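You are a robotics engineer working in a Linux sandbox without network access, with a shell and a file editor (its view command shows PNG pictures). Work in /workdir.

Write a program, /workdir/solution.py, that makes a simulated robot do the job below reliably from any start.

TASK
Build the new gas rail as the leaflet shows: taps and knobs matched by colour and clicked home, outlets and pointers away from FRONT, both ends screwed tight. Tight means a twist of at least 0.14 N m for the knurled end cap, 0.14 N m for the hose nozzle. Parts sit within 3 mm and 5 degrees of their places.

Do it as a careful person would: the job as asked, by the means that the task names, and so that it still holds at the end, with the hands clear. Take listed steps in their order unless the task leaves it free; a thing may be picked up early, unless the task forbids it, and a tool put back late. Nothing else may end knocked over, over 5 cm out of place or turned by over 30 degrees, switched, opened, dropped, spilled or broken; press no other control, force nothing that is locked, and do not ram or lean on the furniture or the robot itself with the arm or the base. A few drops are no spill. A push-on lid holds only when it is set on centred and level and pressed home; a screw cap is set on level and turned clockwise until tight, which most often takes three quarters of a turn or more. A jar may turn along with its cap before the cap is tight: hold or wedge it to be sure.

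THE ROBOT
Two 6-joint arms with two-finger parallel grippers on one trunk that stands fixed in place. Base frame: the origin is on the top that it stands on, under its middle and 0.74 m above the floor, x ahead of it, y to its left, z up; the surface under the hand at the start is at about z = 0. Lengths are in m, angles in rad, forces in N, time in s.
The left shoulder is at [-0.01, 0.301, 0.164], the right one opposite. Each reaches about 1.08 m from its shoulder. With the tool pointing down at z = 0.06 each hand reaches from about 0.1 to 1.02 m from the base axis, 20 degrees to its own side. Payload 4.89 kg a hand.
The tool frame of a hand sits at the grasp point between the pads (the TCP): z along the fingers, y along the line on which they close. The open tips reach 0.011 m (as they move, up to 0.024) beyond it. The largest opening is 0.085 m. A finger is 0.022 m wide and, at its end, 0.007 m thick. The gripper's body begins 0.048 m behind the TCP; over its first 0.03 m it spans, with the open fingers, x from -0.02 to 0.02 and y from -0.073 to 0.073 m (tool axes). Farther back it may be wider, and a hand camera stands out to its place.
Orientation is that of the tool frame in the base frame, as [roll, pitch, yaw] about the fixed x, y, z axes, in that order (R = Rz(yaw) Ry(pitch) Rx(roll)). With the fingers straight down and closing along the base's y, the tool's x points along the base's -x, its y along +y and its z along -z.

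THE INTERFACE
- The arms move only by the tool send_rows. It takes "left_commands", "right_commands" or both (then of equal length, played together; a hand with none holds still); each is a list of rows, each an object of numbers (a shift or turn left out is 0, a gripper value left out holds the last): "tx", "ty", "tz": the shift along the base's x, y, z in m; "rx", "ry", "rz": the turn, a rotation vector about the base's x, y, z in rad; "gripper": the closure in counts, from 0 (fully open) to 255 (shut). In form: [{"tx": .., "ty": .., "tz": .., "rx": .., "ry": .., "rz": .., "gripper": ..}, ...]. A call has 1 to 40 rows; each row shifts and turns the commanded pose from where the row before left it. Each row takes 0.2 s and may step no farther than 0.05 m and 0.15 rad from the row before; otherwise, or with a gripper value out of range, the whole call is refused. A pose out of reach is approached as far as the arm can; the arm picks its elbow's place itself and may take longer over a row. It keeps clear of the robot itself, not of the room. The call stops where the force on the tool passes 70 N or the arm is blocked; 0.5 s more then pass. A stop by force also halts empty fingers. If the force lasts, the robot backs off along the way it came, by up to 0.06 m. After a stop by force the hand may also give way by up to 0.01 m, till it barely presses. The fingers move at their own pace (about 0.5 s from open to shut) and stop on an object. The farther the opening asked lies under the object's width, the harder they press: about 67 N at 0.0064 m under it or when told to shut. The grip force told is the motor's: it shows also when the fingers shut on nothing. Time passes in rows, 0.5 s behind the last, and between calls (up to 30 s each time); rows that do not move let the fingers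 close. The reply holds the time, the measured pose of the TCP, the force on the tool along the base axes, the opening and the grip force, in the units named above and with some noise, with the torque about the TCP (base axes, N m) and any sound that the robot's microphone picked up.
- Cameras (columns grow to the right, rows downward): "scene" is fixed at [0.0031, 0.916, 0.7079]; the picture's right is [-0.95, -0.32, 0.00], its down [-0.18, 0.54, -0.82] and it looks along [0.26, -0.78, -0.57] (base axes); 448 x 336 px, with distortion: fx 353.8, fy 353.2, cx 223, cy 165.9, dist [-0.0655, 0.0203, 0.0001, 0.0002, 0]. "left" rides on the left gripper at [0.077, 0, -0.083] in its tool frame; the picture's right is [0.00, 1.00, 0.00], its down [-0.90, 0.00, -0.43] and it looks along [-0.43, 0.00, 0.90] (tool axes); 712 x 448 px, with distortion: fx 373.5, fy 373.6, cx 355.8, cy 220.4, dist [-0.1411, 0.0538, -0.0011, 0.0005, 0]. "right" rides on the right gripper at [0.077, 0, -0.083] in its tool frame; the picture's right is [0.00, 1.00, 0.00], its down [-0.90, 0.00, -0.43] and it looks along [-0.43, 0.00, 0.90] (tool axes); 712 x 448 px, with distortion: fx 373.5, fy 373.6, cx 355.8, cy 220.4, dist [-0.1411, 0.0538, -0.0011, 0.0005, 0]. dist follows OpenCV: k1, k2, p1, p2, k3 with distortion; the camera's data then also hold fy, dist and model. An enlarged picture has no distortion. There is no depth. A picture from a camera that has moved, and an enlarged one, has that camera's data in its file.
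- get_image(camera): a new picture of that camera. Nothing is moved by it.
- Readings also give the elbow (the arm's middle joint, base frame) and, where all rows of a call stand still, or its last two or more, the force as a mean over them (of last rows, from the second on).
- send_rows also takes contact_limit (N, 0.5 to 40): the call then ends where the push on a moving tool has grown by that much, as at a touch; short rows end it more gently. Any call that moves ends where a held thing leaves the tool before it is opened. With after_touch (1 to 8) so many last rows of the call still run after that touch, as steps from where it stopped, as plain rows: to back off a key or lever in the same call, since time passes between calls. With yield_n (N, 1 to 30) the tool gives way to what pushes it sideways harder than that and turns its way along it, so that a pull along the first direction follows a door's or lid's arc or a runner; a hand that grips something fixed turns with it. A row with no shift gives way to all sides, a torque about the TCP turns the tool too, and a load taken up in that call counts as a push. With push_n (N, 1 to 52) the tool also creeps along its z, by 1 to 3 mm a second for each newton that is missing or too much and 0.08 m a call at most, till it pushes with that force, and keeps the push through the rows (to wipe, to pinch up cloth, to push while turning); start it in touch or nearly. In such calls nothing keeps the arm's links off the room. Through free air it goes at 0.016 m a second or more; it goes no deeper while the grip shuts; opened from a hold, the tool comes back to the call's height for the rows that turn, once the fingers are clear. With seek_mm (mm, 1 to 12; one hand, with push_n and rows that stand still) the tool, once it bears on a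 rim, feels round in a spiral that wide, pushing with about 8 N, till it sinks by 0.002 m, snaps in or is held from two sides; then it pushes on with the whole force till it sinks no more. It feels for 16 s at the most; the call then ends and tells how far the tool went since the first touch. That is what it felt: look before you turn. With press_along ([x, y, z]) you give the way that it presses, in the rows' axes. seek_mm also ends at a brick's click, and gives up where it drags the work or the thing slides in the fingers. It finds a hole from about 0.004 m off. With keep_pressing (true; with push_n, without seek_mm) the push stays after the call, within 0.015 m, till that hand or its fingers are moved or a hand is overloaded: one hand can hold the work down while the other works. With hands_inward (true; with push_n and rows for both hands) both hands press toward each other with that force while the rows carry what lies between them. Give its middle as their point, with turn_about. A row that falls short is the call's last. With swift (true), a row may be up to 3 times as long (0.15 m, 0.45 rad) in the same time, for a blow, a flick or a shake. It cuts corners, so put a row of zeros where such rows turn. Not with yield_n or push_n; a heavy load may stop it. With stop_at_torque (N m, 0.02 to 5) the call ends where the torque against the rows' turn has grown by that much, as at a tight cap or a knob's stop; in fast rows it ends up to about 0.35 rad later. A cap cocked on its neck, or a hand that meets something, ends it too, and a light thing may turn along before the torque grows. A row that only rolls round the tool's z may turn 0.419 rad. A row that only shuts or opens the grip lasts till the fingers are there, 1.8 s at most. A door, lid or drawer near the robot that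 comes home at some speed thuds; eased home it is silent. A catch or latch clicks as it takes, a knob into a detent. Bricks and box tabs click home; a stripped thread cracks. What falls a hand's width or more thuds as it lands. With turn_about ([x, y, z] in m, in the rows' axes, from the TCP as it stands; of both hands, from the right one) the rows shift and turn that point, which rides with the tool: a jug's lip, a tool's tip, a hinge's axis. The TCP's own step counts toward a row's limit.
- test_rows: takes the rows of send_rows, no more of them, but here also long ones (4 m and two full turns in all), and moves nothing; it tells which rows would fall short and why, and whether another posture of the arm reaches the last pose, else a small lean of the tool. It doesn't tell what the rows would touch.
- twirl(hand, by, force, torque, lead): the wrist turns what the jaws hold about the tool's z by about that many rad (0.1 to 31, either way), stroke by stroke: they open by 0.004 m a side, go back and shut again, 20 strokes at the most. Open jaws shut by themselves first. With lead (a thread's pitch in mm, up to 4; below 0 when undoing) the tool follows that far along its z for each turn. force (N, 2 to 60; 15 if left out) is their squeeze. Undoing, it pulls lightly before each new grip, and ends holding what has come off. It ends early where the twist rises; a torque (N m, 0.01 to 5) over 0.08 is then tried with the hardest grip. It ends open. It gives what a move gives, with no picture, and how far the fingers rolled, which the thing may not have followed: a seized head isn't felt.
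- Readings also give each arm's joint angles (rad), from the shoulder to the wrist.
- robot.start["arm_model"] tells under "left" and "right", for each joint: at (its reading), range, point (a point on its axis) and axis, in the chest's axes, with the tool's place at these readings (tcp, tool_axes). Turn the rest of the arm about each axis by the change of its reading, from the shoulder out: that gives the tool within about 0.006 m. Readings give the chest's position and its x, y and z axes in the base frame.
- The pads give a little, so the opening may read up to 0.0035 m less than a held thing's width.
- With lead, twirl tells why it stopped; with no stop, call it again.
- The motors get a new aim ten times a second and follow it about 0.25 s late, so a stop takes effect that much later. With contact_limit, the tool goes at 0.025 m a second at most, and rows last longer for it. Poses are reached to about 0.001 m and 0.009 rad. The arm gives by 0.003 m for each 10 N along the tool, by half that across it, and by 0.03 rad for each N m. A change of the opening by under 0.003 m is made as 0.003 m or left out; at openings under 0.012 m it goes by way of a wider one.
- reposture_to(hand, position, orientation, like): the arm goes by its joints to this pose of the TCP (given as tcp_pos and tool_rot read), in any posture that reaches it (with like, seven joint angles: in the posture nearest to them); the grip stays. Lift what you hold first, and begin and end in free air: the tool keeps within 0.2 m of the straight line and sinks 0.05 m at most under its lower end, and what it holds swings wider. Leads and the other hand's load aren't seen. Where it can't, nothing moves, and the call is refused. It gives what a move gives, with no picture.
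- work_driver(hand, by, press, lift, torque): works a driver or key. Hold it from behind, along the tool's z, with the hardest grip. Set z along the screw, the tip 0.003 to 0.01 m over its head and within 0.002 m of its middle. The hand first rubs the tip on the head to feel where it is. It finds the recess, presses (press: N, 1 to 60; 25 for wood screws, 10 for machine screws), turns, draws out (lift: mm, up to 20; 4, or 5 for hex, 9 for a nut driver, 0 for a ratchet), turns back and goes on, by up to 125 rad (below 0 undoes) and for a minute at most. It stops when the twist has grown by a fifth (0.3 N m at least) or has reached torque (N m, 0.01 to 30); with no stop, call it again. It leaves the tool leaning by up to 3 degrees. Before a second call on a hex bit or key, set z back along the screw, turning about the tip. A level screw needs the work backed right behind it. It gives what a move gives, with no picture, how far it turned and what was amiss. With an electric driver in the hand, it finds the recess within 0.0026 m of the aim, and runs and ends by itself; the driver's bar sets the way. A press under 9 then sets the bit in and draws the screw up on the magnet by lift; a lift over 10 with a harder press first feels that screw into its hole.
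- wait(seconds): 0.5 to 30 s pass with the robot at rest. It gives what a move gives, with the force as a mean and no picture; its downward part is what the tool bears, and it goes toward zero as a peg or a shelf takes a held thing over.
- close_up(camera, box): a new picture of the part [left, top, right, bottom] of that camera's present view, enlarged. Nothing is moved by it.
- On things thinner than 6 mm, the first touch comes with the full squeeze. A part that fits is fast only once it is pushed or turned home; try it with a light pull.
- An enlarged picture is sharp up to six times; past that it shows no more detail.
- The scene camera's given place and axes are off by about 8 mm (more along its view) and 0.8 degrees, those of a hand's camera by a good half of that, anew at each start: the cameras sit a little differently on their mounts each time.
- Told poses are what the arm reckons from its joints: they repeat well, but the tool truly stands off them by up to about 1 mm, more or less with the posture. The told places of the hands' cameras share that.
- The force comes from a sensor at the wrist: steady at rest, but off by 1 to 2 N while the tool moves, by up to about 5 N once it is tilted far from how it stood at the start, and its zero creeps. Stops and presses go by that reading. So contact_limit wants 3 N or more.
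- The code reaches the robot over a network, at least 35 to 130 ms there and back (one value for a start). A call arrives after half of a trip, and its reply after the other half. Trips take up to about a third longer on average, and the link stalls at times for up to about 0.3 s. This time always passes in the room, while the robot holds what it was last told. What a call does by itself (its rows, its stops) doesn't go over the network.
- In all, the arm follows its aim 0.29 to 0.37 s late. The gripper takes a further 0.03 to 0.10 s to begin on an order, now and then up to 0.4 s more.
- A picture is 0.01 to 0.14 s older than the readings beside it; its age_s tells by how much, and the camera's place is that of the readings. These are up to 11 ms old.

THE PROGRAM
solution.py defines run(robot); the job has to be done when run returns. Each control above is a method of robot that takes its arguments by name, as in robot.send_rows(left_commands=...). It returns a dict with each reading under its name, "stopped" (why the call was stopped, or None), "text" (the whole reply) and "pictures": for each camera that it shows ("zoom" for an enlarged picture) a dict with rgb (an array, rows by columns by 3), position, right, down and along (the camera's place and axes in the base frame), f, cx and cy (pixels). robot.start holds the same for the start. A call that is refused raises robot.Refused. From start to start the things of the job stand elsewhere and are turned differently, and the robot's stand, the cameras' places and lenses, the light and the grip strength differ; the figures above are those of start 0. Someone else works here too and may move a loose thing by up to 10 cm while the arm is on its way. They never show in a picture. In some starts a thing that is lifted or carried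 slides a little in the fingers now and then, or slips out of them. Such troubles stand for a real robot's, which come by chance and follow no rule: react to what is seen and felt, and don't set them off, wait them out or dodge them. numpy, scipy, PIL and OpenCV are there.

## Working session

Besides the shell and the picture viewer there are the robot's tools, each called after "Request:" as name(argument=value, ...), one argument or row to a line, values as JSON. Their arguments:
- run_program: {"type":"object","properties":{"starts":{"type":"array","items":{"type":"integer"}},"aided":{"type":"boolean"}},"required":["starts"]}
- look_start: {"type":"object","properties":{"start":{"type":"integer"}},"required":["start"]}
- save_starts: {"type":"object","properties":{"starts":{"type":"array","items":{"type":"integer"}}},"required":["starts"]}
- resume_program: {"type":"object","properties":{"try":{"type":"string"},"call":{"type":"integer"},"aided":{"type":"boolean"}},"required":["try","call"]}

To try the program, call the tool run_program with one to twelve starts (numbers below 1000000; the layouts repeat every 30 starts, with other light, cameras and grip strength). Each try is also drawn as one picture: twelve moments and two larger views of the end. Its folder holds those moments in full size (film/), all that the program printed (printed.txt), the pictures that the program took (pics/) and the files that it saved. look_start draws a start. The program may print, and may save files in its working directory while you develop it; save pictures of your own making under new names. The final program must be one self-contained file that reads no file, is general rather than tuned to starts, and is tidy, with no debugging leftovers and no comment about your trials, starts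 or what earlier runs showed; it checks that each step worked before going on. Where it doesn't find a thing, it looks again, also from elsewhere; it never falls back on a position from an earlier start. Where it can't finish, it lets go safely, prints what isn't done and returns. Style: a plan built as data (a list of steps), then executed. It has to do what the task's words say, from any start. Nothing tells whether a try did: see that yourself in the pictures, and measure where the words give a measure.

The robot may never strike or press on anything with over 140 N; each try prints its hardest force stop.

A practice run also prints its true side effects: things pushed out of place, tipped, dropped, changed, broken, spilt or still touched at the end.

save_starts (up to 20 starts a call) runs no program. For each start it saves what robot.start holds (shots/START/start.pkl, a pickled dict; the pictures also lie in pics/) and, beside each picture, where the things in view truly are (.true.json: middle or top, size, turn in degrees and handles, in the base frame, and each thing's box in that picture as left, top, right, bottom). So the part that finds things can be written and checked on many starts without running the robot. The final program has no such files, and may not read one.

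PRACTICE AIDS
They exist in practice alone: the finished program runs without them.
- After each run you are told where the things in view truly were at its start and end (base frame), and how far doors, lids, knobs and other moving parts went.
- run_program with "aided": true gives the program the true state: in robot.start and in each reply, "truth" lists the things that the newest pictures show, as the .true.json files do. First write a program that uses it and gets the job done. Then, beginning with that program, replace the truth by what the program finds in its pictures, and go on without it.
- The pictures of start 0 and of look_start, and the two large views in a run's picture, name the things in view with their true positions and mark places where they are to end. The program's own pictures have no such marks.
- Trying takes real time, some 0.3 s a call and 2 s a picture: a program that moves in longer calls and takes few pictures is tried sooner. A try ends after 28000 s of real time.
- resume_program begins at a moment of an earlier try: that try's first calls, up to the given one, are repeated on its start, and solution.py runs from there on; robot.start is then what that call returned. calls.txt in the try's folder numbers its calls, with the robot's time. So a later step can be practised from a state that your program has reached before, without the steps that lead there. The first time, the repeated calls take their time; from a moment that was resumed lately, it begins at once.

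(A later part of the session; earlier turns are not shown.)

View /workdir/v/h.png

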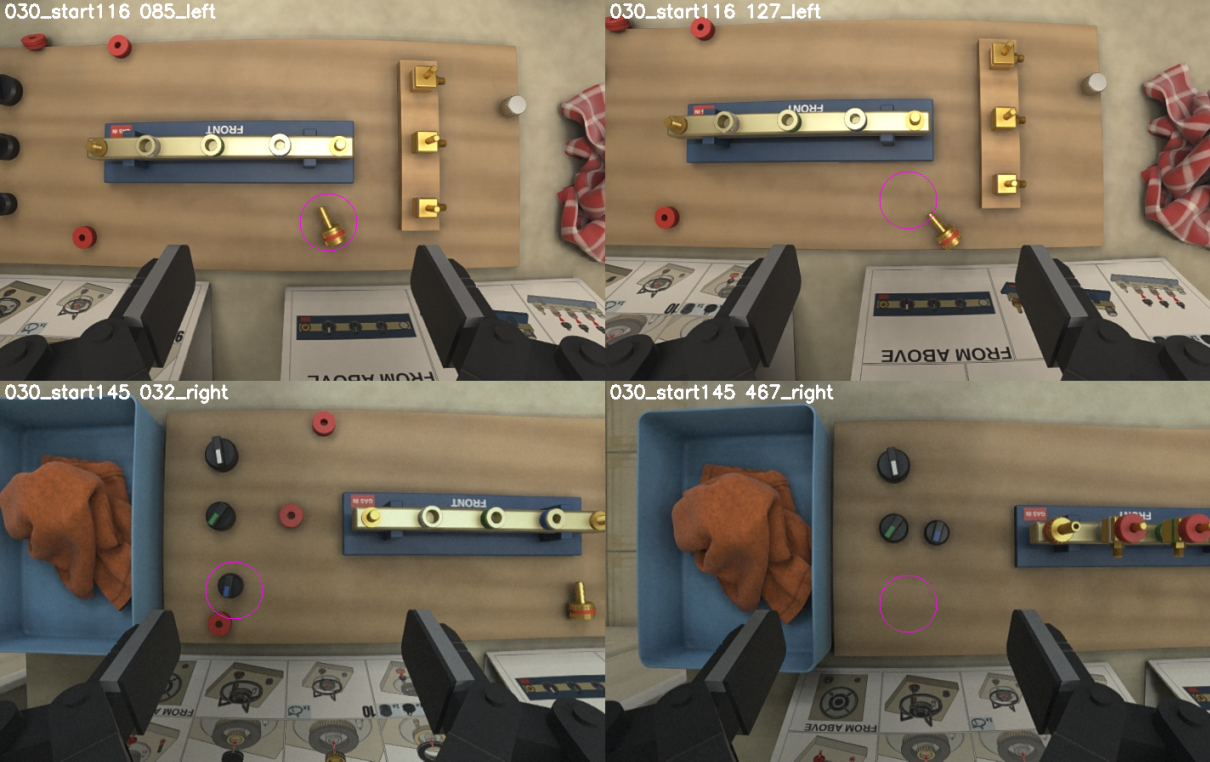

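Request:
run_program(
  starts=[120,121,122,123,124,125,126,127,128,129],
)

```text
start 120: the program ran to its end; ended at 979 s after 669 calls; force stops 0; side effects: none; picture: runs/031_start120/film.png
truly, at the start (base frame, m): ignition switch middle [0.51, -0.181, 0.018], turned -104.0 degrees; ignition switch middle [0.341, -0.13, 0.018], turned 61.0 degrees; small gas tap middle [0.442, 0.338, 0.047], turned 0.0 degrees; small control knob middle [0.442, -0.24, 0.025], turned -70.0 degrees; medium gas tap middle [0.362, 0.338, 0.047], turned 0.0 degrees; medium control knob middle [0.362, -0.24, 0.025], turned -125.0 degrees; large gas tap middle [0.282, 0.338, 0.047], turned 0.0 degrees; large control knob middle [0.282, -0.24, 0.025], turned -80.0 degrees; knurled end cap middle [0.436, 0.454, 0.023], turned 124.0 degrees; hose nozzle middle [0.512, 0.194, 0.026], turned -52.0 degrees; orange t-shirt middle [0.368, -0.428, 0.036], its own corners (two of the hem, then the upper outer ends) [[0.372, -0.507, 0.005], [0.364, -0.435, 0.005], [0.466, -0.379, 0.005], [0.291, -0.483, 0.005]], the middle of its top edge [0.391, -0.344, 0.009], 21% lying open; washing basket middle [0.377, -0.431, 0.04], turned 0.0 degrees; wok hob leaflet middle [0.641, -0.155, 0.133], turned -90.0 degrees; new gas manifold middle [0.372, 0.08, 0.051], turned -90.0 degrees; gas rail leaflet middle [0.651, 0.299, 0.133], turned -91.0 degrees; gas rail work board middle [0.372, 0.08, 0.014], turned -90.0 degrees
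truly, at the end (base frame, m): ignition switch middle [0.373, 0.08, 0.114], turned -107.0 degrees; ignition switch middle [0.373, 0.155, 0.114], turned 58.0 degrees; ignition switch middle [0.373, 0.006, 0.114], turned -79.0 degrees; small gas tap middle [0.381, 0.155, 0.103], turned -90.0 degrees; small control knob middle [0.373, 0.155, 0.135], turned -90.0 degrees; medium gas tap middle [0.381, 0.08, 0.103], turned -91.0 degrees; medium control knob middle [0.373, 0.08, 0.135], turned -90.0 degrees; large gas tap middle [0.381, 0.005, 0.103], turned -89.0 degrees; large control knob middle [0.373, 0.005, 0.135], turned -90.0 degrees; knurled end cap middle [0.373, 0.22, 0.085], turned 99.0 degrees; hose nozzle middle [0.373, -0.06, 0.099], turned 1.0 degrees
Setback: the hose nozzle slipped out of the fingers
Setback: the ignition switch slipped out of the fingers
Setback: the fingers did not close on the blue knob
Setback: the blue knob slipped out of the fingers
The gas rail is built.

start 121: the program ran to its end; ended at 876 s after 614 calls; force stops 0; side effects: none; picture: runs/031_start121/film.png
truly, at the start (base frame, m): ignition switch middle [0.397, -0.102, 0.018], turned -145.0 degrees; ignition switch middle [0.196, -0.121, 0.018], turned -171.0 degrees; ignition switch middle [0.114, -0.259, 0.006], turned 111.0 degrees; small gas tap middle [0.392, 0.288, 0.047], turned 0.0 degrees; small control knob middle [0.392, -0.29, 0.025], turned -70.0 degrees; medium gas tap middle [0.312, 0.288, 0.047], turned 0.0 degrees; medium control knob middle [0.299, -0.307, 0.025], turned 168.0 degrees; large gas tap middle [0.232, 0.288, 0.047], turned 0.0 degrees; large control knob middle [0.232, -0.29, 0.025], turned -80.0 degrees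; knurled end cap middle [0.34, 0.374, 0.023], turned 139.0 degrees; hose nozzle middle [0.399, 0.173, 0.026], turned -32.0 degrees; orange t-shirt middle [0.318, -0.478, 0.036], its own corners (two of the hem, then the upper outer ends) [[0.322, -0.557, 0.005], [0.314, -0.485, 0.005], [0.416, -0.429, 0.005], [0.241, -0.533, 0.005]], the middle of its top edge [0.341, -0.394, 0.009], 21% lying open; washing basket middle [0.327, -0.481, 0.04], turned 0.0 degrees; new gas manifold middle [0.322, 0.03, 0.051], turned -90.0 degrees; gas rail work board middle [0.322, 0.03, 0.014], turned -90.0 degrees; wok hob leaflet middle [0.591, -0.205, 0.133], turned -90.0 degrees
truly, at the end (base frame, m): ignition switch middle [0.321, 0.03, 0.114], turned -128.0 degrees; ignition switch middle [0.322, -0.045, 0.114], turned -154.0 degrees; ignition switch middle [0.321, 0.105, 0.114], turned -174.0 degrees; small gas tap middle [0.329, 0.105, 0.103], turned -90.0 degrees; small control knob middle [0.321, 0.105, 0.135], turned -90.0 degrees; medium gas tap middle [0.33, 0.03, 0.103], turned -89.0 degrees; medium control knob middle [0.322, 0.03, 0.135], turned -89.0 degrees; large gas tap middle [0.33, -0.045, 0.103], turned -90.0 degrees; large control knob middle [0.322, -0.045, 0.135], turned -90.0 degrees; knurled end cap middle [0.321, 0.17, 0.085], turned 130.0 degrees; hose nozzle middle [0.322, -0.11, 0.099], turned 142.0 degrees
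Setback: the blue tap slipped out of the fingers
The gas rail is built.

start 122: the program ran to its end; ended at 812 s after 560 calls; force stops 0; side effects: none; picture: runs/031_start122/film.png
truly, at the start (base frame, m): ignition switch middle [0.416, 0.086, 0.018], turned -107.0 degrees; ignition switch middle [0.247, -0.123, 0.018], turned 86.0 degrees; ignition switch middle [0.153, -0.123, 0.014], turned 95.0 degrees; small gas tap middle [0.392, 0.338, 0.047], turned 0.0 degrees; small control knob middle [0.396, -0.259, 0.025], turned -164.0 degrees; medium gas tap middle [0.312, 0.338, 0.047], turned 0.0 degrees; medium control knob middle [0.295, -0.259, 0.025], turned 135.0 degrees; large gas tap middle [0.232, 0.338, 0.047], turned 0.0 degrees; large control knob middle [0.232, -0.24, 0.025], turned -80.0 degrees; knurled end cap middle [0.424, 0.257, 0.023], turned -84.0 degrees; hose nozzle middle [0.266, 0.423, 0.026], turned -33.0 degrees; wok hob leaflet middle [0.591, -0.155, 0.133], turned -90.0 degrees; new gas manifold middle [0.322, 0.08, 0.051], turned -90.0 degrees; gas rail work board middle [0.322, 0.08, 0.014], turned -90.0 degrees; gas rail leaflet middle [0.602, 0.332, 0.133], turned -90.0 degrees; orange t-shirt middle [0.318, -0.428, 0.036], its own corners (two of the hem, then the upper outer ends) [[0.322, -0.507, 0.005], [0.314, -0.435, 0.005], [0.416, -0.379, 0.005], [0.241, -0.483, 0.005]], the middle of its top edge [0.341, -0.344, 0.009], 21% lying open
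truly, at the end (base frame, m): ignition switch middle [0.322, 0.08, 0.114], turned -137.0 degrees; ignition switch middle [0.322, 0.155, 0.114], turned 86.0 degrees; ignition switch middle [0.322, 0.005, 0.114], turned 50.0 degrees; small gas tap middle [0.33, 0.155, 0.103], turned -90.0 degrees; small control knob middle [0.322, 0.155, 0.135], turned -90.0 degrees; medium gas tap middle [0.33, 0.08, 0.103], turned -90.0 degrees; medium control knob middle [0.322, 0.08, 0.135], turned -90.0 degrees; large gas tap middle [0.33, 0.005, 0.103], turned -87.0 degrees; large control knob middle [0.322, 0.005, 0.135], turned -90.0 degrees; knurled end cap middle [0.322, 0.22, 0.085], turned -95.0 degrees; hose nozzle middle [0.322, -0.06, 0.099], turned 19.0 degrees
Setback: the fingers did not close on the white knob
The gas rail is built.

start 123: the program ran to its end; ended at 766 s after 592 calls; force stops 0; side effects: none; picture: runs/031_start123/film.png
truly, at the start (base frame, m): ignition switch middle [0.474, 0.095, 0.018], turned -32.0 degrees; ignition switch middle [0.348, -0.221, 0.018], turned -32.0 degrees; ignition switch middle [0.227, -0.228, 0.018], turned -5.0 degrees; small gas tap middle [0.442, 0.288, 0.047], turned 0.0 degrees; small control knob middle [0.442, -0.29, 0.025], turned -70.0 degrees; medium gas tap middle [0.362, 0.288, 0.047], turned 0.0 degrees; medium control knob middle [0.359, -0.282, 0.025], turned 48.0 degrees; large gas tap middle [0.282, 0.288, 0.047], turned 0.0 degrees; large control knob middle [0.282, -0.29, 0.025], turned -80.0 degrees; knurled end cap middle [0.402, 0.326, 0.023], turned -91.0 degrees; hose nozzle middle [0.441, 0.033, 0.026], turned 95.0 degrees; orange t-shirt middle [0.368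, -0.478, 0.036], its own corners (two of the hem, then the upper outer ends) [[0.372, -0.557, 0.005], [0.364, -0.485, 0.005], [0.466, -0.429, 0.005], [0.291, -0.533, 0.005]], the middle of its top edge [0.391, -0.394, 0.009], 21% lying open; washing basket middle [0.377, -0.481, 0.04], turned 0.0 degrees; gas rail leaflet middle [0.641, 0.265, 0.133], turned -90.0 degrees; new gas manifold middle [0.372, 0.03, 0.051], turned -90.0 degrees; wok hob leaflet middle [0.641, -0.205, 0.133], turned -90.0 degrees
truly, at the end (base frame, m): ignition switch middle [0.372, 0.029, 0.114], turned -1.0 degrees; ignition switch middle [0.372, 0.105, 0.114], turned -1.0 degrees; ignition switch middle [0.373, -0.045, 0.114], turned 9.0 degrees; small gas tap middle [0.38, 0.105, 0.103], turned -90.0 degrees; small control knob middle [0.372, 0.105, 0.135], turned -90.0 degrees; medium gas tap middle [0.38, 0.03, 0.103], turned -90.0 degrees; medium control knob middle [0.372, 0.03, 0.135], turned -90.0 degrees; large gas tap middle [0.38, -0.045, 0.103], turned -90.0 degrees; large control knob middle [0.372, -0.045, 0.135], turned -90.0 degrees; knurled end cap middle [0.372, 0.17, 0.085], turned -107.0 degrees; hose nozzle middle [0.373, -0.11, 0.099], turned -79.0 degrees
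Setback: the hose nozzle slipped out of the fingers
Setback: the end cap slipped out of the fingers
The gas rail is built.

start 124: the program ran to its end; ended at 706 s after 527 calls; force stops 0; side effects: none; picture: runs/031_start124/film.png
truly, at the start (base frame, m): ignition switch middle [0.506, -0.098, 0.018], turned 90.0 degrees; ignition switch middle [0.315, -0.148, 0.018], turned 89.0 degrees; ignition switch middle [0.087, -0.222, 0.006], turned 106.0 degrees; small gas tap middle [0.442, 0.338, 0.047], turned 0.0 degrees; small control knob middle [0.442, -0.24, 0.025], turned -70.0 degrees; medium gas tap middle [0.362, 0.338, 0.047], turned 0.0 degrees; medium control knob middle [0.362, -0.24, 0.025], turned -125.0 degrees; large gas tap middle [0.282, 0.338, 0.047], turned 0.0 degrees; large control knob middle [0.263, -0.252, 0.025], turned -78.0 degrees; knurled end cap middle [0.443, 0.252, 0.023], turned -14.0 degrees; hose nozzle middle [0.367, 0.449, 0.026], turned 121.0 degrees; orange t-shirt middle [0.368, -0.428, 0.036], its own corners (two of the hem, then the upper outer ends) [[0.372, -0.507, 0.005], [0.364, -0.435, 0.005], [0.466, -0.379, 0.005], [0.291, -0.483, 0.005]], the middle of its top edge [0.391, -0.344, 0.009], 21% lying open; washing basket middle [0.377, -0.431, 0.04], turned 0.0 degrees; wok hob leaflet middle [0.641, -0.155, 0.133], turned -90.0 degrees; new gas manifold middle [0.372, 0.08, 0.051], turned -90.0 degrees; gas rail work board middle [0.372, 0.08, 0.014], turned -90.0 degrees
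truly, at the end (base frame, m): ignition switch middle [0.371, 0.004, 0.114], turned 90.0 degrees; ignition switch middle [0.371, 0.081, 0.114], turned 117.0 degrees; ignition switch middle [0.371, 0.155, 0.114], turned 165.0 degrees; small gas tap middle [0.379, 0.155, 0.103], turned -90.0 degrees; small control knob middle [0.371, 0.155, 0.135], turned -90.0 degrees; medium gas tap middle [0.379, 0.08, 0.103], turned -90.0 degrees; medium control knob middle [0.371, 0.08, 0.135], turned -90.0 degrees; large gas tap middle [0.379, 0.005, 0.103], turned -90.0 degrees; large control knob middle [0.371, 0.005, 0.135], turned -91.0 degrees; knurled end cap middle [0.372, 0.22, 0.085], turned -26.0 degrees; hose nozzle middle [0.371, -0.06, 0.099], turned -115.0 degrees
The gas rail is built.

start 125: the program ran to its end; ended at 712 s after 544 calls; force stops 0; side effects: none; picture: runs/031_start125/film.png
truly, at the start (base frame, m): ignition switch middle [0.502, -0.067, 0.018], turned 178.0 degrees; ignition switch middle [0.337, -0.175, 0.018], turned -26.0 degrees; ignition switch middle [0.208, -0.21, 0.013], turned 103.0 degrees; small gas tap middle [0.442, 0.288, 0.047], turned 0.0 degrees; small control knob middle [0.46, -0.288, 0.025], turned -10.0 degrees; medium gas tap middle [0.362, 0.288, 0.047], turned 0.0 degrees; medium control knob middle [0.362, -0.29, 0.025], turned -125.0 degrees; large gas tap middle [0.282, 0.288, 0.047], turned 0.0 degrees; large control knob middle [0.282, -0.29, 0.025], turned -80.0 degrees; knurled end cap middle [0.483, 0.173, 0.023], turned -106.0 degrees; hose nozzle middle [0.476, 0.394, 0.026], turned 152.0 degrees; gas rail leaflet middle [0.641, 0.265, 0.133], turned -90.0 degrees; wok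 hob leaflet middle [0.641, -0.205, 0.133], turned -90.0 degrees; orange t-shirt middle [0.368, -0.478, 0.036], its own corners (two of the hem, then the upper outer ends) [[0.372, -0.557, 0.005], [0.364, -0.485, 0.005], [0.466, -0.429, 0.005], [0.291, -0.533, 0.005]], the middle of its top edge [0.391, -0.394, 0.009], 21% lying open; new gas manifold middle [0.372, 0.03, 0.051], turned -90.0 degrees; washing basket middle [0.377, -0.481, 0.04], turned 0.0 degrees
truly, at the end (base frame, m): ignition switch middle [0.372, 0.031, 0.114], turned 179.0 degrees; ignition switch middle [0.372, 0.106, 0.114], turned 34.0 degrees; ignition switch middle [0.373, -0.045, 0.114], turned 136.0 degrees; small gas tap middle [0.38, 0.105, 0.103], turned -90.0 degrees; small control knob middle [0.372, 0.105, 0.135], turned -90.0 degrees; medium gas tap middle [0.38, 0.03, 0.103], turned -90.0 degrees; medium control knob middle [0.372, 0.03, 0.135], turned -90.0 degrees; large gas tap middle [0.38, -0.045, 0.103], turned -90.0 degrees; large control knob middle [0.372, -0.045, 0.135], turned -90.0 degrees; knurled end cap middle [0.372, 0.17, 0.085], turned -87.0 degrees; hose nozzle middle [0.372, -0.11, 0.099], turned 34.0 degrees
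Setback: the fingers did not close on the blue knob
The gas rail is built.

start 126: the program ran to its end; ended at 717 s after 557 calls; force stops 0; side effects: none; picture: runs/031_start126/film.png
truly, at the start (base frame, m): ignition switch middle [0.487, -0.037, 0.018], turned -156.0 degrees; ignition switch middle [0.311, -0.172, 0.018], turned -159.0 degrees; ignition switch middle [0.236, -0.158, 0.018], turned -36.0 degrees; small gas tap middle [0.442, 0.338, 0.047], turned 0.0 degrees; small control knob middle [0.442, -0.24, 0.025], turned -70.0 degrees; medium gas tap middle [0.362, 0.338, 0.047], turned 0.0 degrees; medium control knob middle [0.362, -0.24, 0.025], turned -125.0 degrees; large gas tap middle [0.282, 0.338, 0.047], turned 0.0 degrees; large control knob middle [0.282, -0.24, 0.025], turned -80.0 degrees; knurled end cap middle [0.326, 0.46, 0.023], turned 108.0 degrees; hose nozzle middle [0.456, 0.221, 0.026], turned 55.0 degrees; orange t-shirt middle [0.368, -0.428, 0.036], its own corners (two of the hem, then the upper outer ends) [[0.372, -0.507, 0.005], [0.364, -0.435, 0.005], [0.466, -0.379, 0.005], [0.291, -0.483, 0.005]], the middle of its top edge [0.391, -0.344, 0.009], 21% lying open; washing basket middle [0.377, -0.431, 0.04], turned 0.0 degrees; wok hob leaflet middle [0.641, -0.155, 0.133], turned -90.0 degrees; new gas manifold middle [0.372, 0.08, 0.051], turned -90.0 degrees; gas rail work board middle [0.372, 0.08, 0.014], turned -90.0 degrees
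truly, at the end (base frame, m): ignition switch middle [0.372, 0.006, 0.114], turned 174.0 degrees; ignition switch middle [0.371, 0.156, 0.114], turned -145.0 degrees; ignition switch middle [0.371, 0.081, 0.114], turned -23.0 degrees; small gas tap middle [0.38, 0.156, 0.103], turned -90.0 degrees; small control knob middle [0.372, 0.156, 0.135], turned -90.0 degrees; medium gas tap middle [0.38, 0.081, 0.103], turned -90.0 degrees; medium control knob middle [0.372, 0.081, 0.135], turned -90.0 degrees; large gas tap middle [0.379, 0.006, 0.103], turned -90.0 degrees; large control knob middle [0.371, 0.006, 0.135], turned -90.0 degrees; knurled end cap middle [0.372, 0.221, 0.085], turned 64.0 degrees; hose nozzle middle [0.371, -0.059, 0.099], turned -179.0 degrees
Setback: the fingers did not close on the white knob
The gas rail is built.

start 127: the program ran to its end; ended at 689 s after 510 calls; force stops 0; side effects: none; picture: runs/031_start127/film.png
truly, at the start (base frame, m): ignition switch middle [0.414, -0.081, 0.018], turned -108.0 degrees; ignition switch middle [0.334, -0.186, 0.018], turned -5.0 degrees; small gas tap middle [0.392, 0.288, 0.047], turned 0.0 degrees; small control knob middle [0.372, -0.286, 0.025], turned -157.0 degrees; medium gas tap middle [0.312, 0.288, 0.047], turned 0.0 degrees; medium control knob middle [0.312, -0.29, 0.025], turned -125.0 degrees; large gas tap middle [0.232, 0.288, 0.047], turned 0.0 degrees; large control knob middle [0.232, -0.29, 0.025], turned -80.0 degrees; knurled end cap middle [0.304, 0.392, 0.023], turned 9.0 degrees; hose nozzle middle [0.383, 0.338, 0.026], turned 95.0 degrees; gas rail leaflet middle [0.596, 0.26, 0.133], turned -89.0 degrees; wok hob leaflet middle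 [0.591, -0.205, 0.133], turned -90.0 degrees; new gas manifold middle [0.322, 0.03, 0.051], turned -90.0 degrees; orange t-shirt middle [0.318, -0.478, 0.036], its own corners (two of the hem, then the upper outer ends) [[0.322, -0.557, 0.005], [0.314, -0.485, 0.005], [0.416, -0.429, 0.005], [0.241, -0.533, 0.005]], the middle of its top edge [0.341, -0.394, 0.009], 21% lying open; washing basket middle [0.327, -0.481, 0.04], turned 0.0 degrees; gas rail work board middle [0.322, 0.03, 0.014], turned -90.0 degrees
truly, at the end (base frame, m): ignition switch middle [0.32, 0.03, 0.114], turned -67.0 degrees; ignition switch middle [0.321, 0.105, 0.114], turned 25.0 degrees; ignition switch middle [0.321, -0.045, 0.114], turned 98.0 degrees; small gas tap middle [0.329, 0.105, 0.103], turned -90.0 degrees; small control knob middle [0.321, 0.105, 0.135], turned -90.0 degrees; medium gas tap middle [0.329, 0.03, 0.103], turned -90.0 degrees; medium control knob middle [0.321, 0.03, 0.135], turned -90.0 degrees; large gas tap middle [0.329, -0.045, 0.103], turned -90.0 degrees; large control knob middle [0.321, -0.045, 0.135], turned -90.0 degrees; knurled end cap middle [0.322, 0.17, 0.085], turned 10.0 degrees; hose nozzle middle [0.32, -0.11, 0.099], turned -170.0 degrees
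The gas rail is built.

start 128: the program ran to its end; ended at 718 s after 516 calls; force stops 0; side effects: none; picture: runs/031_start128/film.png
truly, at the start (base frame, m): ignition switch middle [0.48, -0.018, 0.018], turned 8.0 degrees; ignition switch middle [0.328, -0.072, 0.018], turned -72.0 degrees; ignition switch middle [0.224, -0.125, 0.018], turned -39.0 degrees; small gas tap middle [0.442, 0.388, 0.047], turned 0.0 degrees; small control knob middle [0.442, -0.19, 0.025], turned -70.0 degrees; medium gas tap middle [0.362, 0.388, 0.047], turned 0.0 degrees; medium control knob middle [0.367, -0.204, 0.025], turned -4.0 degrees; large gas tap middle [0.282, 0.388, 0.047], turned 0.0 degrees; large control knob middle [0.266, -0.188, 0.025], turned 36.0 degrees; knurled end cap middle [0.36, 0.466, 0.023], turned -66.0 degrees; hose nozzle middle [0.47, 0.227, 0.026], turned 3.0 degrees; gas rail leaflet middle [0.643, 0.369, 0.133], turned -90.0 degrees; wok hob leaflet middle [0.641, -0.105, 0.133], turned -90.0 degrees; new gas manifold middle [0.372, 0.13, 0.051], turned -90.0 degrees; orange t-shirt middle [0.368, -0.378, 0.036], its own corners (two of the hem, then the upper outer ends) [[0.372, -0.457, 0.005], [0.364, -0.385, 0.005], [0.466, -0.329, 0.005], [0.291, -0.433, 0.005]], the middle of its top edge [0.391, -0.294, 0.009], 21% lying open; gas rail work board middle [0.372, 0.13, 0.014], turned -90.0 degrees
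truly, at the end (base frame, m): ignition switch middle [0.371, 0.203, 0.114], turned 38.0 degrees; ignition switch middle [0.371, 0.129, 0.114], turned -90.0 degrees; ignition switch middle [0.371, 0.053, 0.114], turned -24.0 degrees; small gas tap middle [0.379, 0.203, 0.103], turned -90.0 degrees; small control knob middle [0.371, 0.203, 0.135], turned -91.0 degrees; medium gas tap middle [0.379, 0.128, 0.103], turned -90.0 degrees; medium control knob middle [0.371, 0.128, 0.135], turned -91.0 degrees; large gas tap middle [0.379, 0.053, 0.103], turned -91.0 degrees; large control knob middle [0.371, 0.053, 0.135], turned -90.0 degrees; knurled end cap middle [0.371, 0.268, 0.085], turned -96.0 degrees; hose nozzle middle [0.371, -0.012, 0.099], turned 169.0 degrees
The gas rail is built.

start 129: the program ran to its end; ended at 711 s after 522 calls; force stops 0; side effects: none; picture: runs/031_start129/film.png
truly, at the start (base frame, m): ignition switch middle [0.455, -0.272, 0.018], turned 15.0 degrees; ignition switch middle [0.249, -0.207, 0.018], turned 67.0 degrees; ignition switch middle [0.14, -0.199, 0.006], turned 85.0 degrees; small gas tap middle [0.392, 0.238, 0.047], turned 0.0 degrees; small control knob middle [0.392, -0.34, 0.025], turned -70.0 degrees; medium gas tap middle [0.312, 0.238, 0.047], turned 0.0 degrees; medium control knob middle [0.312, -0.34, 0.025], turned -125.0 degrees; large gas tap middle [0.232, 0.238, 0.047], turned 0.0 degrees; large control knob middle [0.232, -0.34, 0.025], turned -80.0 degrees; knurled end cap middle [0.45, 0.319, 0.023], turned -112.0 degrees; hose nozzle middle [0.42, 0.075, 0.026], turned 159.0 degrees; orange t-shirt middle [0.318, -0.528, 0.036], its own corners (two of the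 hem, then the upper outer ends) [[0.322, -0.607, 0.005], [0.314, -0.535, 0.005], [0.416, -0.479, 0.005], [0.241, -0.583, 0.005]], the middle of its top edge [0.341, -0.444, 0.009], 21% lying open; washing basket middle [0.327, -0.531, 0.04], turned 0.0 degrees; wok hob leaflet middle [0.591, -0.255, 0.133], turned -90.0 degrees; new gas manifold middle [0.322, -0.02, 0.051], turned -90.0 degrees; gas rail work board middle [0.322, -0.02, 0.014], turned -90.0 degrees
truly, at the end (base frame, m): ignition switch middle [0.321, 0.056, 0.114], turned 107.0 degrees; ignition switch middle [0.322, -0.02, 0.114], turned 98.0 degrees; ignition switch middle [0.322, -0.095, 0.114], turned 84.0 degrees; small gas tap middle [0.329, 0.055, 0.103], turned -89.0 degrees; small control knob middle [0.321, 0.055, 0.135], turned -89.0 degrees; medium gas tap middle [0.33, -0.02, 0.103], turned -89.0 degrees; medium control knob middle [0.322, -0.02, 0.135], turned -89.0 degrees; large gas tap middle [0.33, -0.095, 0.103], turned -89.0 degrees; large control knob middle [0.322, -0.095, 0.135], turned -89.0 degrees; knurled end cap middle [0.321, 0.12, 0.085], turned -135.0 degrees; hose nozzle middle [0.322, -0.16, 0.099], turned 17.0 degrees
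The gas rail is built.
```

Request:
run_program(
  starts=[130,131,132,133,134,135,136,137,138,142],
)

```text
start 130: the program ran to its end; ended at 769 s after 561 calls; force stops 0; side effects: none; picture: runs/032_start130/film.png
truly, at the start (base frame, m): ignition switch middle [0.436, 0.061, 0.018], turned -116.0 degrees; ignition switch middle [0.293, -0.123, 0.018], turned -110.0 degrees; ignition switch middle [0.194, -0.087, 0.018], turned -114.0 degrees; small gas tap middle [0.392, 0.338, 0.047], turned 0.0 degrees; small control knob middle [0.392, -0.24, 0.025], turned -70.0 degrees; medium gas tap middle [0.312, 0.338, 0.047], turned 0.0 degrees; medium control knob middle [0.312, -0.24, 0.025], turned -125.0 degrees; large gas tap middle [0.232, 0.338, 0.047], turned 0.0 degrees; large control knob middle [0.232, -0.24, 0.025], turned -80.0 degrees; knurled end cap middle [0.326, 0.475, 0.023], turned -92.0 degrees; hose nozzle middle [0.347, 0.392, 0.026], turned -154.0 degrees; wok hob leaflet middle [0.591, -0.155, 0.133], turned -90.0 degrees; gas rail leaflet middle [0.597, 0.285, 0.133], turned -92.0 degrees; orange t-shirt middle [0.318, -0.428, 0.036], its own corners (two of the hem, then the upper outer ends) [[0.322, -0.507, 0.005], [0.314, -0.435, 0.005], [0.416, -0.379, 0.005], [0.241, -0.483, 0.005]], the middle of its top edge [0.341, -0.344, 0.009], 21% lying open; washing basket middle [0.327, -0.431, 0.04], turned 0.0 degrees; new gas manifold middle [0.322, 0.08, 0.051], turned -90.0 degrees
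truly, at the end (base frame, m): ignition switch middle [0.321, 0.155, 0.114], turned -102.0 degrees; ignition switch middle [0.322, 0.004, 0.114], turned -97.0 degrees; ignition switch middle [0.321, 0.079, 0.114], turned -84.0 degrees; small gas tap middle [0.329, 0.155, 0.103], turned -90.0 degrees; small control knob middle [0.321, 0.155, 0.135], turned -90.0 degrees; medium gas tap middle [0.33, 0.08, 0.103], turned -90.0 degrees; medium control knob middle [0.322, 0.08, 0.135], turned -90.0 degrees; large gas tap middle [0.33, 0.005, 0.103], turned -90.0 degrees; large control knob middle [0.322, 0.005, 0.135], turned -90.0 degrees; knurled end cap middle [0.321, 0.22, 0.085], turned -157.0 degrees; hose nozzle middle [0.322, -0.06, 0.099], turned -54.0 degrees
Setback: the end cap slipped out of the fingers
The gas rail is built.

start 131: the program ran to its end; ended at 632 s after 511 calls; force stops 0; side effects: none; picture: runs/032_start131/film.png
truly, at the start (base frame, m): ignition switch middle [0.447, 0.192, 0.018], turned -96.0 degrees; ignition switch middle [0.337, -0.078, 0.018], turned -176.0 degrees; ignition switch middle [0.255, -0.064, 0.018], turned 169.0 degrees; small gas tap middle [0.442, 0.388, 0.047], turned 0.0 degrees; small control knob middle [0.442, -0.19, 0.025], turned -70.0 degrees; medium gas tap middle [0.362, 0.388, 0.047], turned 0.0 degrees; medium control knob middle [0.362, -0.19, 0.025], turned -125.0 degrees; large gas tap middle [0.282, 0.388, 0.047], turned 0.0 degrees; large control knob middle [0.282, -0.19, 0.025], turned -80.0 degrees; knurled end cap middle [0.308, 0.439, 0.023], turned -102.0 degrees; hose nozzle middle [0.473, 0.259, 0.026], turned 86.0 degrees; checked tea towel middle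 [0.405, 0.67, 0.021], its own corners [[0.261, 0.67, 0.001], [0.417, 0.606, 0.001], [0.503, 0.734, 0.001], [0.368, 0.713, 0.004]], 22% lying open; wok hob leaflet middle [0.641, -0.105, 0.133], turned -90.0 degrees; orange t-shirt middle [0.368, -0.378, 0.036], its own corners (two of the hem, then the upper outer ends) [[0.372, -0.457, 0.005], [0.364, -0.385, 0.005], [0.466, -0.329, 0.005], [0.291, -0.433, 0.005]], the middle of its top edge [0.391, -0.294, 0.009], 21% lying open; washing basket middle [0.377, -0.381, 0.04], turned 0.0 degrees; gas rail leaflet middle [0.646, 0.333, 0.133], turned -89.0 degrees
truly, at the end (base frame, m): ignition switch middle [0.372, 0.055, 0.114], turned -114.0 degrees; ignition switch middle [0.373, 0.205, 0.114], turned -117.0 degrees; ignition switch middle [0.373, 0.131, 0.114], turned -161.0 degrees; small gas tap middle [0.38, 0.205, 0.103], turned -90.0 degrees; small control knob middle [0.372, 0.205, 0.135], turned -90.0 degrees; medium gas tap middle [0.38, 0.13, 0.103], turned -91.0 degrees; medium control knob middle [0.372, 0.13, 0.135], turned -91.0 degrees; large gas tap middle [0.38, 0.055, 0.103], turned -90.0 degrees; large control knob middle [0.372, 0.055, 0.135], turned -90.0 degrees; knurled end cap middle [0.372, 0.27, 0.085], turned -154.0 degrees; hose nozzle middle [0.372, -0.01, 0.099], turned -83.0 degrees
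The gas rail is built.

start 132: the program ran to its end; ended at 664 s after 536 calls; force stops 0; side effects: none; picture: runs/032_start132/film.png
truly, at the start (base frame, m): ignition switch middle [0.461, 0.118, 0.018], turned 122.0 degrees; ignition switch middle [0.299, -0.117, 0.018], turned -104.0 degrees; ignition switch middle [0.252, -0.225, 0.018], turned -123.0 degrees; small gas tap middle [0.442, 0.288, 0.047], turned 0.0 degrees; small control knob middle [0.442, -0.29, 0.025], turned -70.0 degrees; medium gas tap middle [0.362, 0.288, 0.047], turned 0.0 degrees; medium control knob middle [0.362, -0.29, 0.025], turned -125.0 degrees; large gas tap middle [0.282, 0.288, 0.047], turned 0.0 degrees; large control knob middle [0.282, -0.29, 0.025], turned -80.0 degrees; knurled end cap middle [0.41, 0.232, 0.023], turned 8.0 degrees; hose nozzle middle [0.491, 0.209, 0.026], turned -123.0 degrees; orange t-shirt middle [0.368, -0.478, 0.036], its own corners (two of the hem, then the upper outer ends) [[0.372, -0.557, 0.005], [0.364, -0.485, 0.005], [0.466, -0.429, 0.005], [0.291, -0.533, 0.005]], the middle of its top edge [0.391, -0.394, 0.009], 21% lying open; wok hob leaflet middle [0.641, -0.205, 0.133], turned -90.0 degrees; gas rail leaflet middle [0.641, 0.265, 0.133], turned -90.0 degrees; washing basket middle [0.377, -0.481, 0.04], turned 0.0 degrees; new gas manifold middle [0.372, 0.03, 0.051], turned -90.0 degrees
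truly, at the end (base frame, m): ignition switch middle [0.371, 0.105, 0.114], turned 75.0 degrees; ignition switch middle [0.372, -0.045, 0.114], turned -138.0 degrees; ignition switch middle [0.372, 0.03, 0.114], turned -92.0 degrees; small gas tap middle [0.38, 0.105, 0.103], turned -90.0 degrees; small control knob middle [0.372, 0.105, 0.135], turned -90.0 degrees; medium gas tap middle [0.38, 0.03, 0.103], turned -90.0 degrees; medium control knob middle [0.372, 0.03, 0.135], turned -90.0 degrees; large gas tap middle [0.38, -0.045, 0.103], turned -89.0 degrees; large control knob middle [0.372, -0.045, 0.135], turned -90.0 degrees; knurled end cap middle [0.371, 0.17, 0.085], turned 0.0 degrees; hose nozzle middle [0.372, -0.11, 0.099], turned 17.0 degrees
Setback: the fingers did not close on the ignition switch
The gas rail is built.

start 133: the program ran to its end; ended at 710 s after 539 calls; force stops 0; side effects: none; picture: runs/032_start133/film.png
truly, at the start (base frame, m): ignition switch middle [0.439, 0.131, 0.018], turned 147.0 degrees; ignition switch middle [0.273, -0.071, 0.018], turned 159.0 degrees; small gas tap middle [0.392, 0.388, 0.047], turned 0.0 degrees; small control knob middle [0.402, -0.21, 0.025], turned 141.0 degrees; medium gas tap middle [0.312, 0.388, 0.047], turned 0.0 degrees; medium control knob middle [0.312, -0.19, 0.025], turned -125.0 degrees; large gas tap middle [0.232, 0.388, 0.047], turned 0.0 degrees; large control knob middle [0.232, -0.19, 0.025], turned -80.0 degrees; knurled end cap middle [0.277, 0.44, 0.023], turned 43.0 degrees; hose nozzle middle [0.351, 0.566, 0.014], turned 113.0 degrees; wok hob leaflet middle [0.591, -0.105, 0.133], turned -90.0 degrees; checked tea towel middle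 [0.355, 0.67, 0.021], its own corners [[0.211, 0.67, 0.001], [0.367, 0.606, 0.001], [0.453, 0.734, 0.001], [0.318, 0.713, 0.004]], 22% lying open; red tape gun middle [0.238, 0.865, 0.029], turned 0.0 degrees; brown carton right top flap middle [0.309, 1.06, 0.004], turned to -0.0 degrees (shut 90.0, open 0.0); orange t-shirt middle [0.318, -0.378, 0.036], its own corners (two of the hem, then the upper outer ends) [[0.322, -0.457, 0.005], [0.314, -0.385, 0.005], [0.416, -0.329, 0.005], [0.241, -0.433, 0.005]], the middle of its top edge [0.341, -0.294, 0.009], 21% lying open; brown carton back top flap middle [0.313, 1.095, 0.011], turned to 0.0 degrees (shut 90.0, open 0.0)
truly, at the end (base frame, m): ignition switch middle [0.321, 0.13, 0.114], turned 176.0 degrees; ignition switch middle [0.321, 0.205, 0.114], turned 144.0 degrees; ignition switch middle [0.322, 0.055, 0.114], turned -40.0 degrees; small gas tap middle [0.329, 0.205, 0.103], turned -90.0 degrees; small control knob middle [0.321, 0.205, 0.135], turned -90.0 degrees; medium gas tap middle [0.33, 0.13, 0.103], turned -89.0 degrees; medium control knob middle [0.322, 0.13, 0.135], turned -90.0 degrees; large gas tap middle [0.33, 0.055, 0.103], turned -89.0 degrees; large control knob middle [0.322, 0.055, 0.135], turned -90.0 degrees; knurled end cap middle [0.321, 0.27, 0.085], turned 35.0 degrees; hose nozzle middle [0.322, -0.01, 0.099], turned 88.0 degrees
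truly, parts that move: brown carton right top flap turns from 90 (shut) to 0 (open) degrees: -0 at the start, -0 to -0 on the way, -0 at the end; brown carton back top flap turns from 90 (shut) to 0 (open) degrees: 0 at the start, 0 to 0 on the way, 0 at the end
The gas rail is built.

start 134: the program ran to its end; ended at 790 s after 550 calls; force stops 0; side effects: none; picture: runs/032_start134/film.png
truly, at the start (base frame, m): ignition switch middle [0.434, -0.086, 0.018], turned 32.0 degrees; ignition switch middle [0.294, -0.275, 0.018], turned 27.0 degrees; ignition switch middle [0.178, -0.256, 0.018], turned -67.0 degrees; small gas tap middle [0.392, 0.238, 0.047], turned 0.0 degrees; small control knob middle [0.392, -0.34, 0.025], turned -70.0 degrees; medium gas tap middle [0.312, 0.238, 0.047], turned 0.0 degrees; medium control knob middle [0.327, -0.341, 0.025], turned 43.0 degrees; large gas tap middle [0.232, 0.238, 0.047], turned 0.0 degrees; large control knob middle [0.232, -0.34, 0.025], turned -80.0 degrees; knurled end cap middle [0.441, 0.347, 0.023], turned -23.0 degrees; hose nozzle middle [0.398, 0.293, 0.026], turned 62.0 degrees; orange t-shirt middle [0.318, -0.528, 0.036], its own corners (two of the hem, then the upper outer ends) [[0.322, -0.607, 0.005], [0.314, -0.535, 0.005], [0.416, -0.479, 0.005], [0.241, -0.583, 0.005]], the middle of its top edge [0.341, -0.444, 0.009], 21% lying open; washing basket middle [0.327, -0.531, 0.04], turned 0.0 degrees; wok hob leaflet middle [0.591, -0.255, 0.133], turned -90.0 degrees; gas rail leaflet middle [0.591, 0.215, 0.133], turned -90.0 degrees; new gas manifold middle [0.322, -0.02, 0.051], turned -90.0 degrees
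truly, at the end (base frame, m): ignition switch middle [0.322, -0.094, 0.114], turned 60.0 degrees; ignition switch middle [0.321, 0.055, 0.114], turned 57.0 degrees; ignition switch middle [0.322, -0.02, 0.114], turned -83.0 degrees; small gas tap middle [0.329, 0.055, 0.103], turned -89.0 degrees; small control knob middle [0.321, 0.055, 0.135], turned -89.0 degrees; medium gas tap middle [0.33, -0.02, 0.103], turned -89.0 degrees; medium control knob middle [0.322, -0.02, 0.135], turned -89.0 degrees; large gas tap middle [0.33, -0.095, 0.103], turned -89.0 degrees; large control knob middle [0.322, -0.095, 0.135], turned -90.0 degrees; knurled end cap middle [0.321, 0.12, 0.085], turned -64.0 degrees; hose nozzle middle [0.322, -0.16, 0.099], turned 171.0 degrees
The gas rail is built.

start 135: the program ran to its end; ended at 706 s after 534 calls; force stops 0; side effects: none; picture: runs/032_start135/film.png
truly, at the start (base frame, m): ignition switch middle [0.488, -0.148, 0.018], turned 147.0 degrees; ignition switch middle [0.294, -0.21, 0.018], turned 69.0 degrees; ignition switch middle [0.221, -0.285, 0.018], turned -20.0 degrees; small gas tap middle [0.442, 0.288, 0.047], turned 0.0 degrees; small control knob middle [0.442, -0.29, 0.025], turned -70.0 degrees; medium gas tap middle [0.362, 0.288, 0.047], turned 0.0 degrees; medium control knob middle [0.357, -0.27, 0.025], turned 148.0 degrees; large gas tap middle [0.282, 0.288, 0.047], turned 0.0 degrees; large control knob middle [0.282, -0.29, 0.025], turned -80.0 degrees; knurled end cap middle [0.469, 0.398, 0.023], turned -30.0 degrees; hose nozzle middle [0.502, 0.047, 0.026], turned 74.0 degrees; new gas manifold middle [0.372, 0.03, 0.051], turned -90.0 degrees; orange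 t-shirt middle [0.368, -0.478, 0.036], its own corners (two of the hem, then the upper outer ends) [[0.372, -0.557, 0.005], [0.364, -0.485, 0.005], [0.466, -0.429, 0.005], [0.291, -0.533, 0.005]], the middle of its top edge [0.391, -0.394, 0.009], 21% lying open; gas rail work board middle [0.372, 0.03, 0.014], turned -90.0 degrees; washing basket middle [0.377, -0.481, 0.04], turned 0.0 degrees; wok hob leaflet middle [0.641, -0.205, 0.133], turned -90.0 degrees
truly, at the end (base frame, m): ignition switch middle [0.372, -0.046, 0.114], turned 145.0 degrees; ignition switch middle [0.372, 0.105, 0.114], turned 76.0 degrees; ignition switch middle [0.372, 0.029, 0.114], turned 25.0 degrees; small gas tap middle [0.38, 0.105, 0.103], turned -90.0 degrees; small control knob middle [0.372, 0.105, 0.135], turned -90.0 degrees; medium gas tap middle [0.38, 0.03, 0.103], turned -90.0 degrees; medium control knob middle [0.372, 0.03, 0.135], turned -90.0 degrees; large gas tap middle [0.38, -0.045, 0.103], turned -90.0 degrees; large control knob middle [0.372, -0.045, 0.135], turned -90.0 degrees; knurled end cap middle [0.372, 0.17, 0.085], turned -60.0 degrees; hose nozzle middle [0.372, -0.11, 0.099], turned -23.0 degrees
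Setback: the fingers did not close on the hose nozzle
The gas rail is built.

start 136: the program ran to its end; ended at 641 s after 503 calls; force stops 0; side effects: none; picture: runs/032_start136/film.png
truly, at the start (base frame, m): ignition switch middle [0.511, 0.091, 0.018], turned 60.0 degrees; ignition switch middle [0.361, -0.223, 0.018], turned -179.0 degrees; ignition switch middle [0.251, -0.161, 0.018], turned -179.0 degrees; small gas tap middle [0.442, 0.288, 0.047], turned 0.0 degrees; small control knob middle [0.439, -0.309, 0.025], turned 55.0 degrees; medium gas tap middle [0.362, 0.288, 0.047], turned 0.0 degrees; medium control knob middle [0.371, -0.308, 0.025], turned -146.0 degrees; large gas tap middle [0.282, 0.288, 0.047], turned 0.0 degrees; large control knob middle [0.282, -0.29, 0.025], turned -80.0 degrees; knurled end cap middle [0.498, 0.195, 0.023], turned -67.0 degrees; hose nozzle middle [0.368, 0.394, 0.026], turned -144.0 degrees; wok hob leaflet middle [0.641, -0.205, 0.133], turned -90.0 degrees; gas rail leaflet middle [0.649, 0.293, 0.133], turned -90.0 degrees; new gas manifold middle [0.372, 0.03, 0.051], turned -90.0 degrees; orange t-shirt middle [0.368, -0.478, 0.036], its own corners (two of the hem, then the upper outer ends) [[0.372, -0.557, 0.005], [0.364, -0.485, 0.005], [0.466, -0.429, 0.005], [0.291, -0.533, 0.005]], the middle of its top edge [0.391, -0.394, 0.009], 21% lying open; washing basket middle [0.377, -0.481, 0.04], turned 0.0 degrees
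truly, at the end (base frame, m): ignition switch middle [0.372, -0.045, 0.114], turned 61.0 degrees; ignition switch middle [0.372, 0.105, 0.114], turned -149.0 degrees; ignition switch middle [0.372, 0.03, 0.114], turned -163.0 degrees; small gas tap middle [0.38, 0.105, 0.103], turned -90.0 degrees; small control knob middle [0.372, 0.105, 0.135], turned -90.0 degrees; medium gas tap middle [0.38, 0.03, 0.103], turned -90.0 degrees; medium control knob middle [0.372, 0.03, 0.135], turned -90.0 degrees; large gas tap middle [0.38, -0.045, 0.103], turned -90.0 degrees; large control knob middle [0.372, -0.045, 0.135], turned -90.0 degrees; knurled end cap middle [0.372, 0.17, 0.085], turned -64.0 degrees; hose nozzle middle [0.372, -0.11, 0.099], turned -24.0 degrees
The gas rail is built.

start 137: the program ran to its end; ended at 686 s after 526 calls; force stops 0; side effects: none; picture: runs/032_start137/film.png
truly, at the start (base frame, m): ignition switch middle [0.465, 0.173, 0.018], turned 4.0 degrees; ignition switch middle [0.242, -0.032, 0.018], turned 38.0 degrees; ignition switch middle [0.16, -0.219, 0.006], turned 132.0 degrees; small gas tap middle [0.442, 0.388, 0.047], turned 0.0 degrees; small control knob middle [0.442, -0.19, 0.025], turned -70.0 degrees; medium gas tap middle [0.362, 0.388, 0.047], turned 0.0 degrees; medium control knob middle [0.348, -0.185, 0.025], turned 7.0 degrees; large gas tap middle [0.282, 0.388, 0.047], turned 0.0 degrees; large control knob middle [0.282, -0.19, 0.025], turned -80.0 degrees; knurled end cap middle [0.418, 0.332, 0.023], turned 156.0 degrees; hose nozzle middle [0.474, 0.303, 0.026], turned -88.0 degrees; orange t-shirt middle [0.368, -0.378, 0.036], its own corners (two of the hem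, then the upper outer ends) [[0.372, -0.457, 0.005], [0.364, -0.385, 0.005], [0.466, -0.329, 0.005], [0.291, -0.433, 0.005]], the middle of its top edge [0.391, -0.294, 0.009], 21% lying open; wok hob leaflet middle [0.641, -0.105, 0.133], turned -90.0 degrees; new gas manifold middle [0.372, 0.13, 0.051], turned -90.0 degrees; washing basket middle [0.377, -0.381, 0.04], turned 0.0 degrees; gas rail leaflet middle [0.648, 0.374, 0.133], turned -89.0 degrees
truly, at the end (base frame, m): ignition switch middle [0.372, 0.205, 0.114], turned 48.0 degrees; ignition switch middle [0.372, 0.13, 0.114], turned 39.0 degrees; ignition switch middle [0.373, 0.055, 0.114], turned -143.0 degrees; small gas tap middle [0.38, 0.205, 0.103], turned -90.0 degrees; small control knob middle [0.372, 0.205, 0.135], turned -90.0 degrees; medium gas tap middle [0.38, 0.13, 0.103], turned -90.0 degrees; medium control knob middle [0.372, 0.13, 0.135], turned -90.0 degrees; large gas tap middle [0.38, 0.055, 0.103], turned -90.0 degrees; large control knob middle [0.372, 0.055, 0.135], turned -90.0 degrees; knurled end cap middle [0.372, 0.27, 0.085], turned 161.0 degrees; hose nozzle middle [0.373, -0.01, 0.099], turned 46.0 degrees
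The gas rail is built.

start 138: the program ran to its end; ended at 710 s after 531 calls; force stops 0; side effects: none; picture: runs/032_start138/film.png
truly, at the start (base frame, m): ignition switch middle [0.502, -0.067, 0.018], turned 72.0 degrees; ignition switch middle [0.268, -0.127, 0.018], turned -79.0 degrees; ignition switch middle [0.226, -0.224, 0.018], turned -13.0 degrees; small gas tap middle [0.442, 0.288, 0.047], turned 0.0 degrees; small control knob middle [0.426, -0.306, 0.025], turned -71.0 degrees; medium gas tap middle [0.362, 0.288, 0.047], turned 0.0 degrees; medium control knob middle [0.362, -0.29, 0.025], turned -125.0 degrees; large gas tap middle [0.282, 0.288, 0.047], turned 0.0 degrees; large control knob middle [0.282, -0.29, 0.025], turned -80.0 degrees; knurled end cap middle [0.417, 0.375, 0.023], turned -5.0 degrees; hose nozzle middle [0.391, 0.471, 0.014], turned 76.0 degrees; new gas manifold middle [0.372, 0.03, 0.051], turned -90.0 degrees; gas rail work board middle [0.372, 0.03, 0.014], turned -90.0 degrees; gas rail leaflet middle [0.642, 0.244, 0.133], turned -91.0 degrees; wok hob leaflet middle [0.641, -0.205, 0.133], turned -90.0 degrees; orange t-shirt middle [0.368, -0.478, 0.036], its own corners (two of the hem, then the upper outer ends) [[0.372, -0.557, 0.005], [0.364, -0.485, 0.005], [0.466, -0.429, 0.005], [0.291, -0.533, 0.005]], the middle of its top edge [0.391, -0.394, 0.009], 21% lying open
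truly, at the end (base frame, m): ignition switch middle [0.371, 0.031, 0.114], turned 73.0 degrees; ignition switch middle [0.372, 0.106, 0.114], turned -51.0 degrees; ignition switch middle [0.372, -0.044, 0.114], turned 3.0 degrees; small gas tap middle [0.38, 0.105, 0.103], turned -90.0 degrees; small control knob middle [0.372, 0.105, 0.135], turned -90.0 degrees; medium gas tap middle [0.38, 0.03, 0.103], turned -90.0 degrees; medium control knob middle [0.372, 0.03, 0.135], turned -90.0 degrees; large gas tap middle [0.38, -0.045, 0.103], turned -90.0 degrees; large control knob middle [0.372, -0.045, 0.135], turned -90.0 degrees; knurled end cap middle [0.372, 0.17, 0.085], turned -32.0 degrees; hose nozzle middle [0.372, -0.11, 0.099], turned -9.0 degrees
The gas rail is built.

start 142: the program ran to its end; ended at 1484 s after 960 calls; force stops 0; side effects: none; picture: runs/032_start142/film.png
truly, at the start (base frame, m): ignition switch middle [0.417, 0.014, 0.018], turned 163.0 degrees; ignition switch middle [0.31, -0.084, 0.018], turned 98.0 degrees; ignition switch middle [0.153, -0.224, 0.011], turned -142.0 degrees; small gas tap middle [0.392, 0.388, 0.047], turned 0.0 degrees; small control knob middle [0.401, -0.199, 0.025], turned -52.0 degrees; medium gas tap middle [0.312, 0.388, 0.047], turned 0.0 degrees; medium control knob middle [0.312, -0.19, 0.025], turned -125.0 degrees; large gas tap middle [0.232, 0.388, 0.047], turned 0.0 degrees; large control knob middle [0.232, -0.19, 0.025], turned -80.0 degrees; knurled end cap middle [0.333, 0.524, 0.023], turned 8.0 degrees; hose nozzle middle [0.433, 0.466, 0.026], turned 180.0 degrees; wok hob leaflet middle [0.591, -0.105, 0.133], turned -90.0 degrees; gas rail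 leaflet middle [0.595, 0.364, 0.133], turned -91.0 degrees; new gas manifold middle [0.322, 0.13, 0.051], turned -90.0 degrees; orange t-shirt middle [0.318, -0.378, 0.036], its own corners (two of the hem, then the upper outer ends) [[0.322, -0.457, 0.005], [0.314, -0.385, 0.005], [0.416, -0.329, 0.005], [0.241, -0.433, 0.005]], the middle of its top edge [0.341, -0.294, 0.009], 21% lying open; washing basket middle [0.327, -0.381, 0.04], turned 0.0 degrees
truly, at the end (base frame, m): ignition switch middle [0.322, 0.13, 0.114], turned 178.0 degrees; ignition switch middle [0.322, 0.205, 0.114], turned 159.0 degrees; ignition switch middle [0.323, 0.055, 0.114], turned -145.0 degrees; small gas tap middle [0.33, 0.205, 0.103], turned -90.0 degrees; small control knob middle [0.322, 0.206, 0.135], turned -91.0 degrees; medium gas tap middle [0.33, 0.13, 0.103], turned -90.0 degrees; medium control knob middle [0.322, 0.131, 0.135], turned -90.0 degrees; large gas tap middle [0.33, 0.056, 0.103], turned -90.0 degrees; large control knob middle [0.322, 0.056, 0.135], turned -91.0 degrees; knurled end cap middle [0.322, 0.271, 0.085], turned 176.0 degrees; hose nozzle middle [0.322, -0.009, 0.099], turned -101.0 degrees
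Setback: the end cap slipped out of the fingers
Setback: the white tap slipped out of the fingers
Setback: the white tap slipped out of the fingers
Setback: the fingers did not close on the white tap
Setback: the white tap slipped out of the fingers
The gas rail is built.
```

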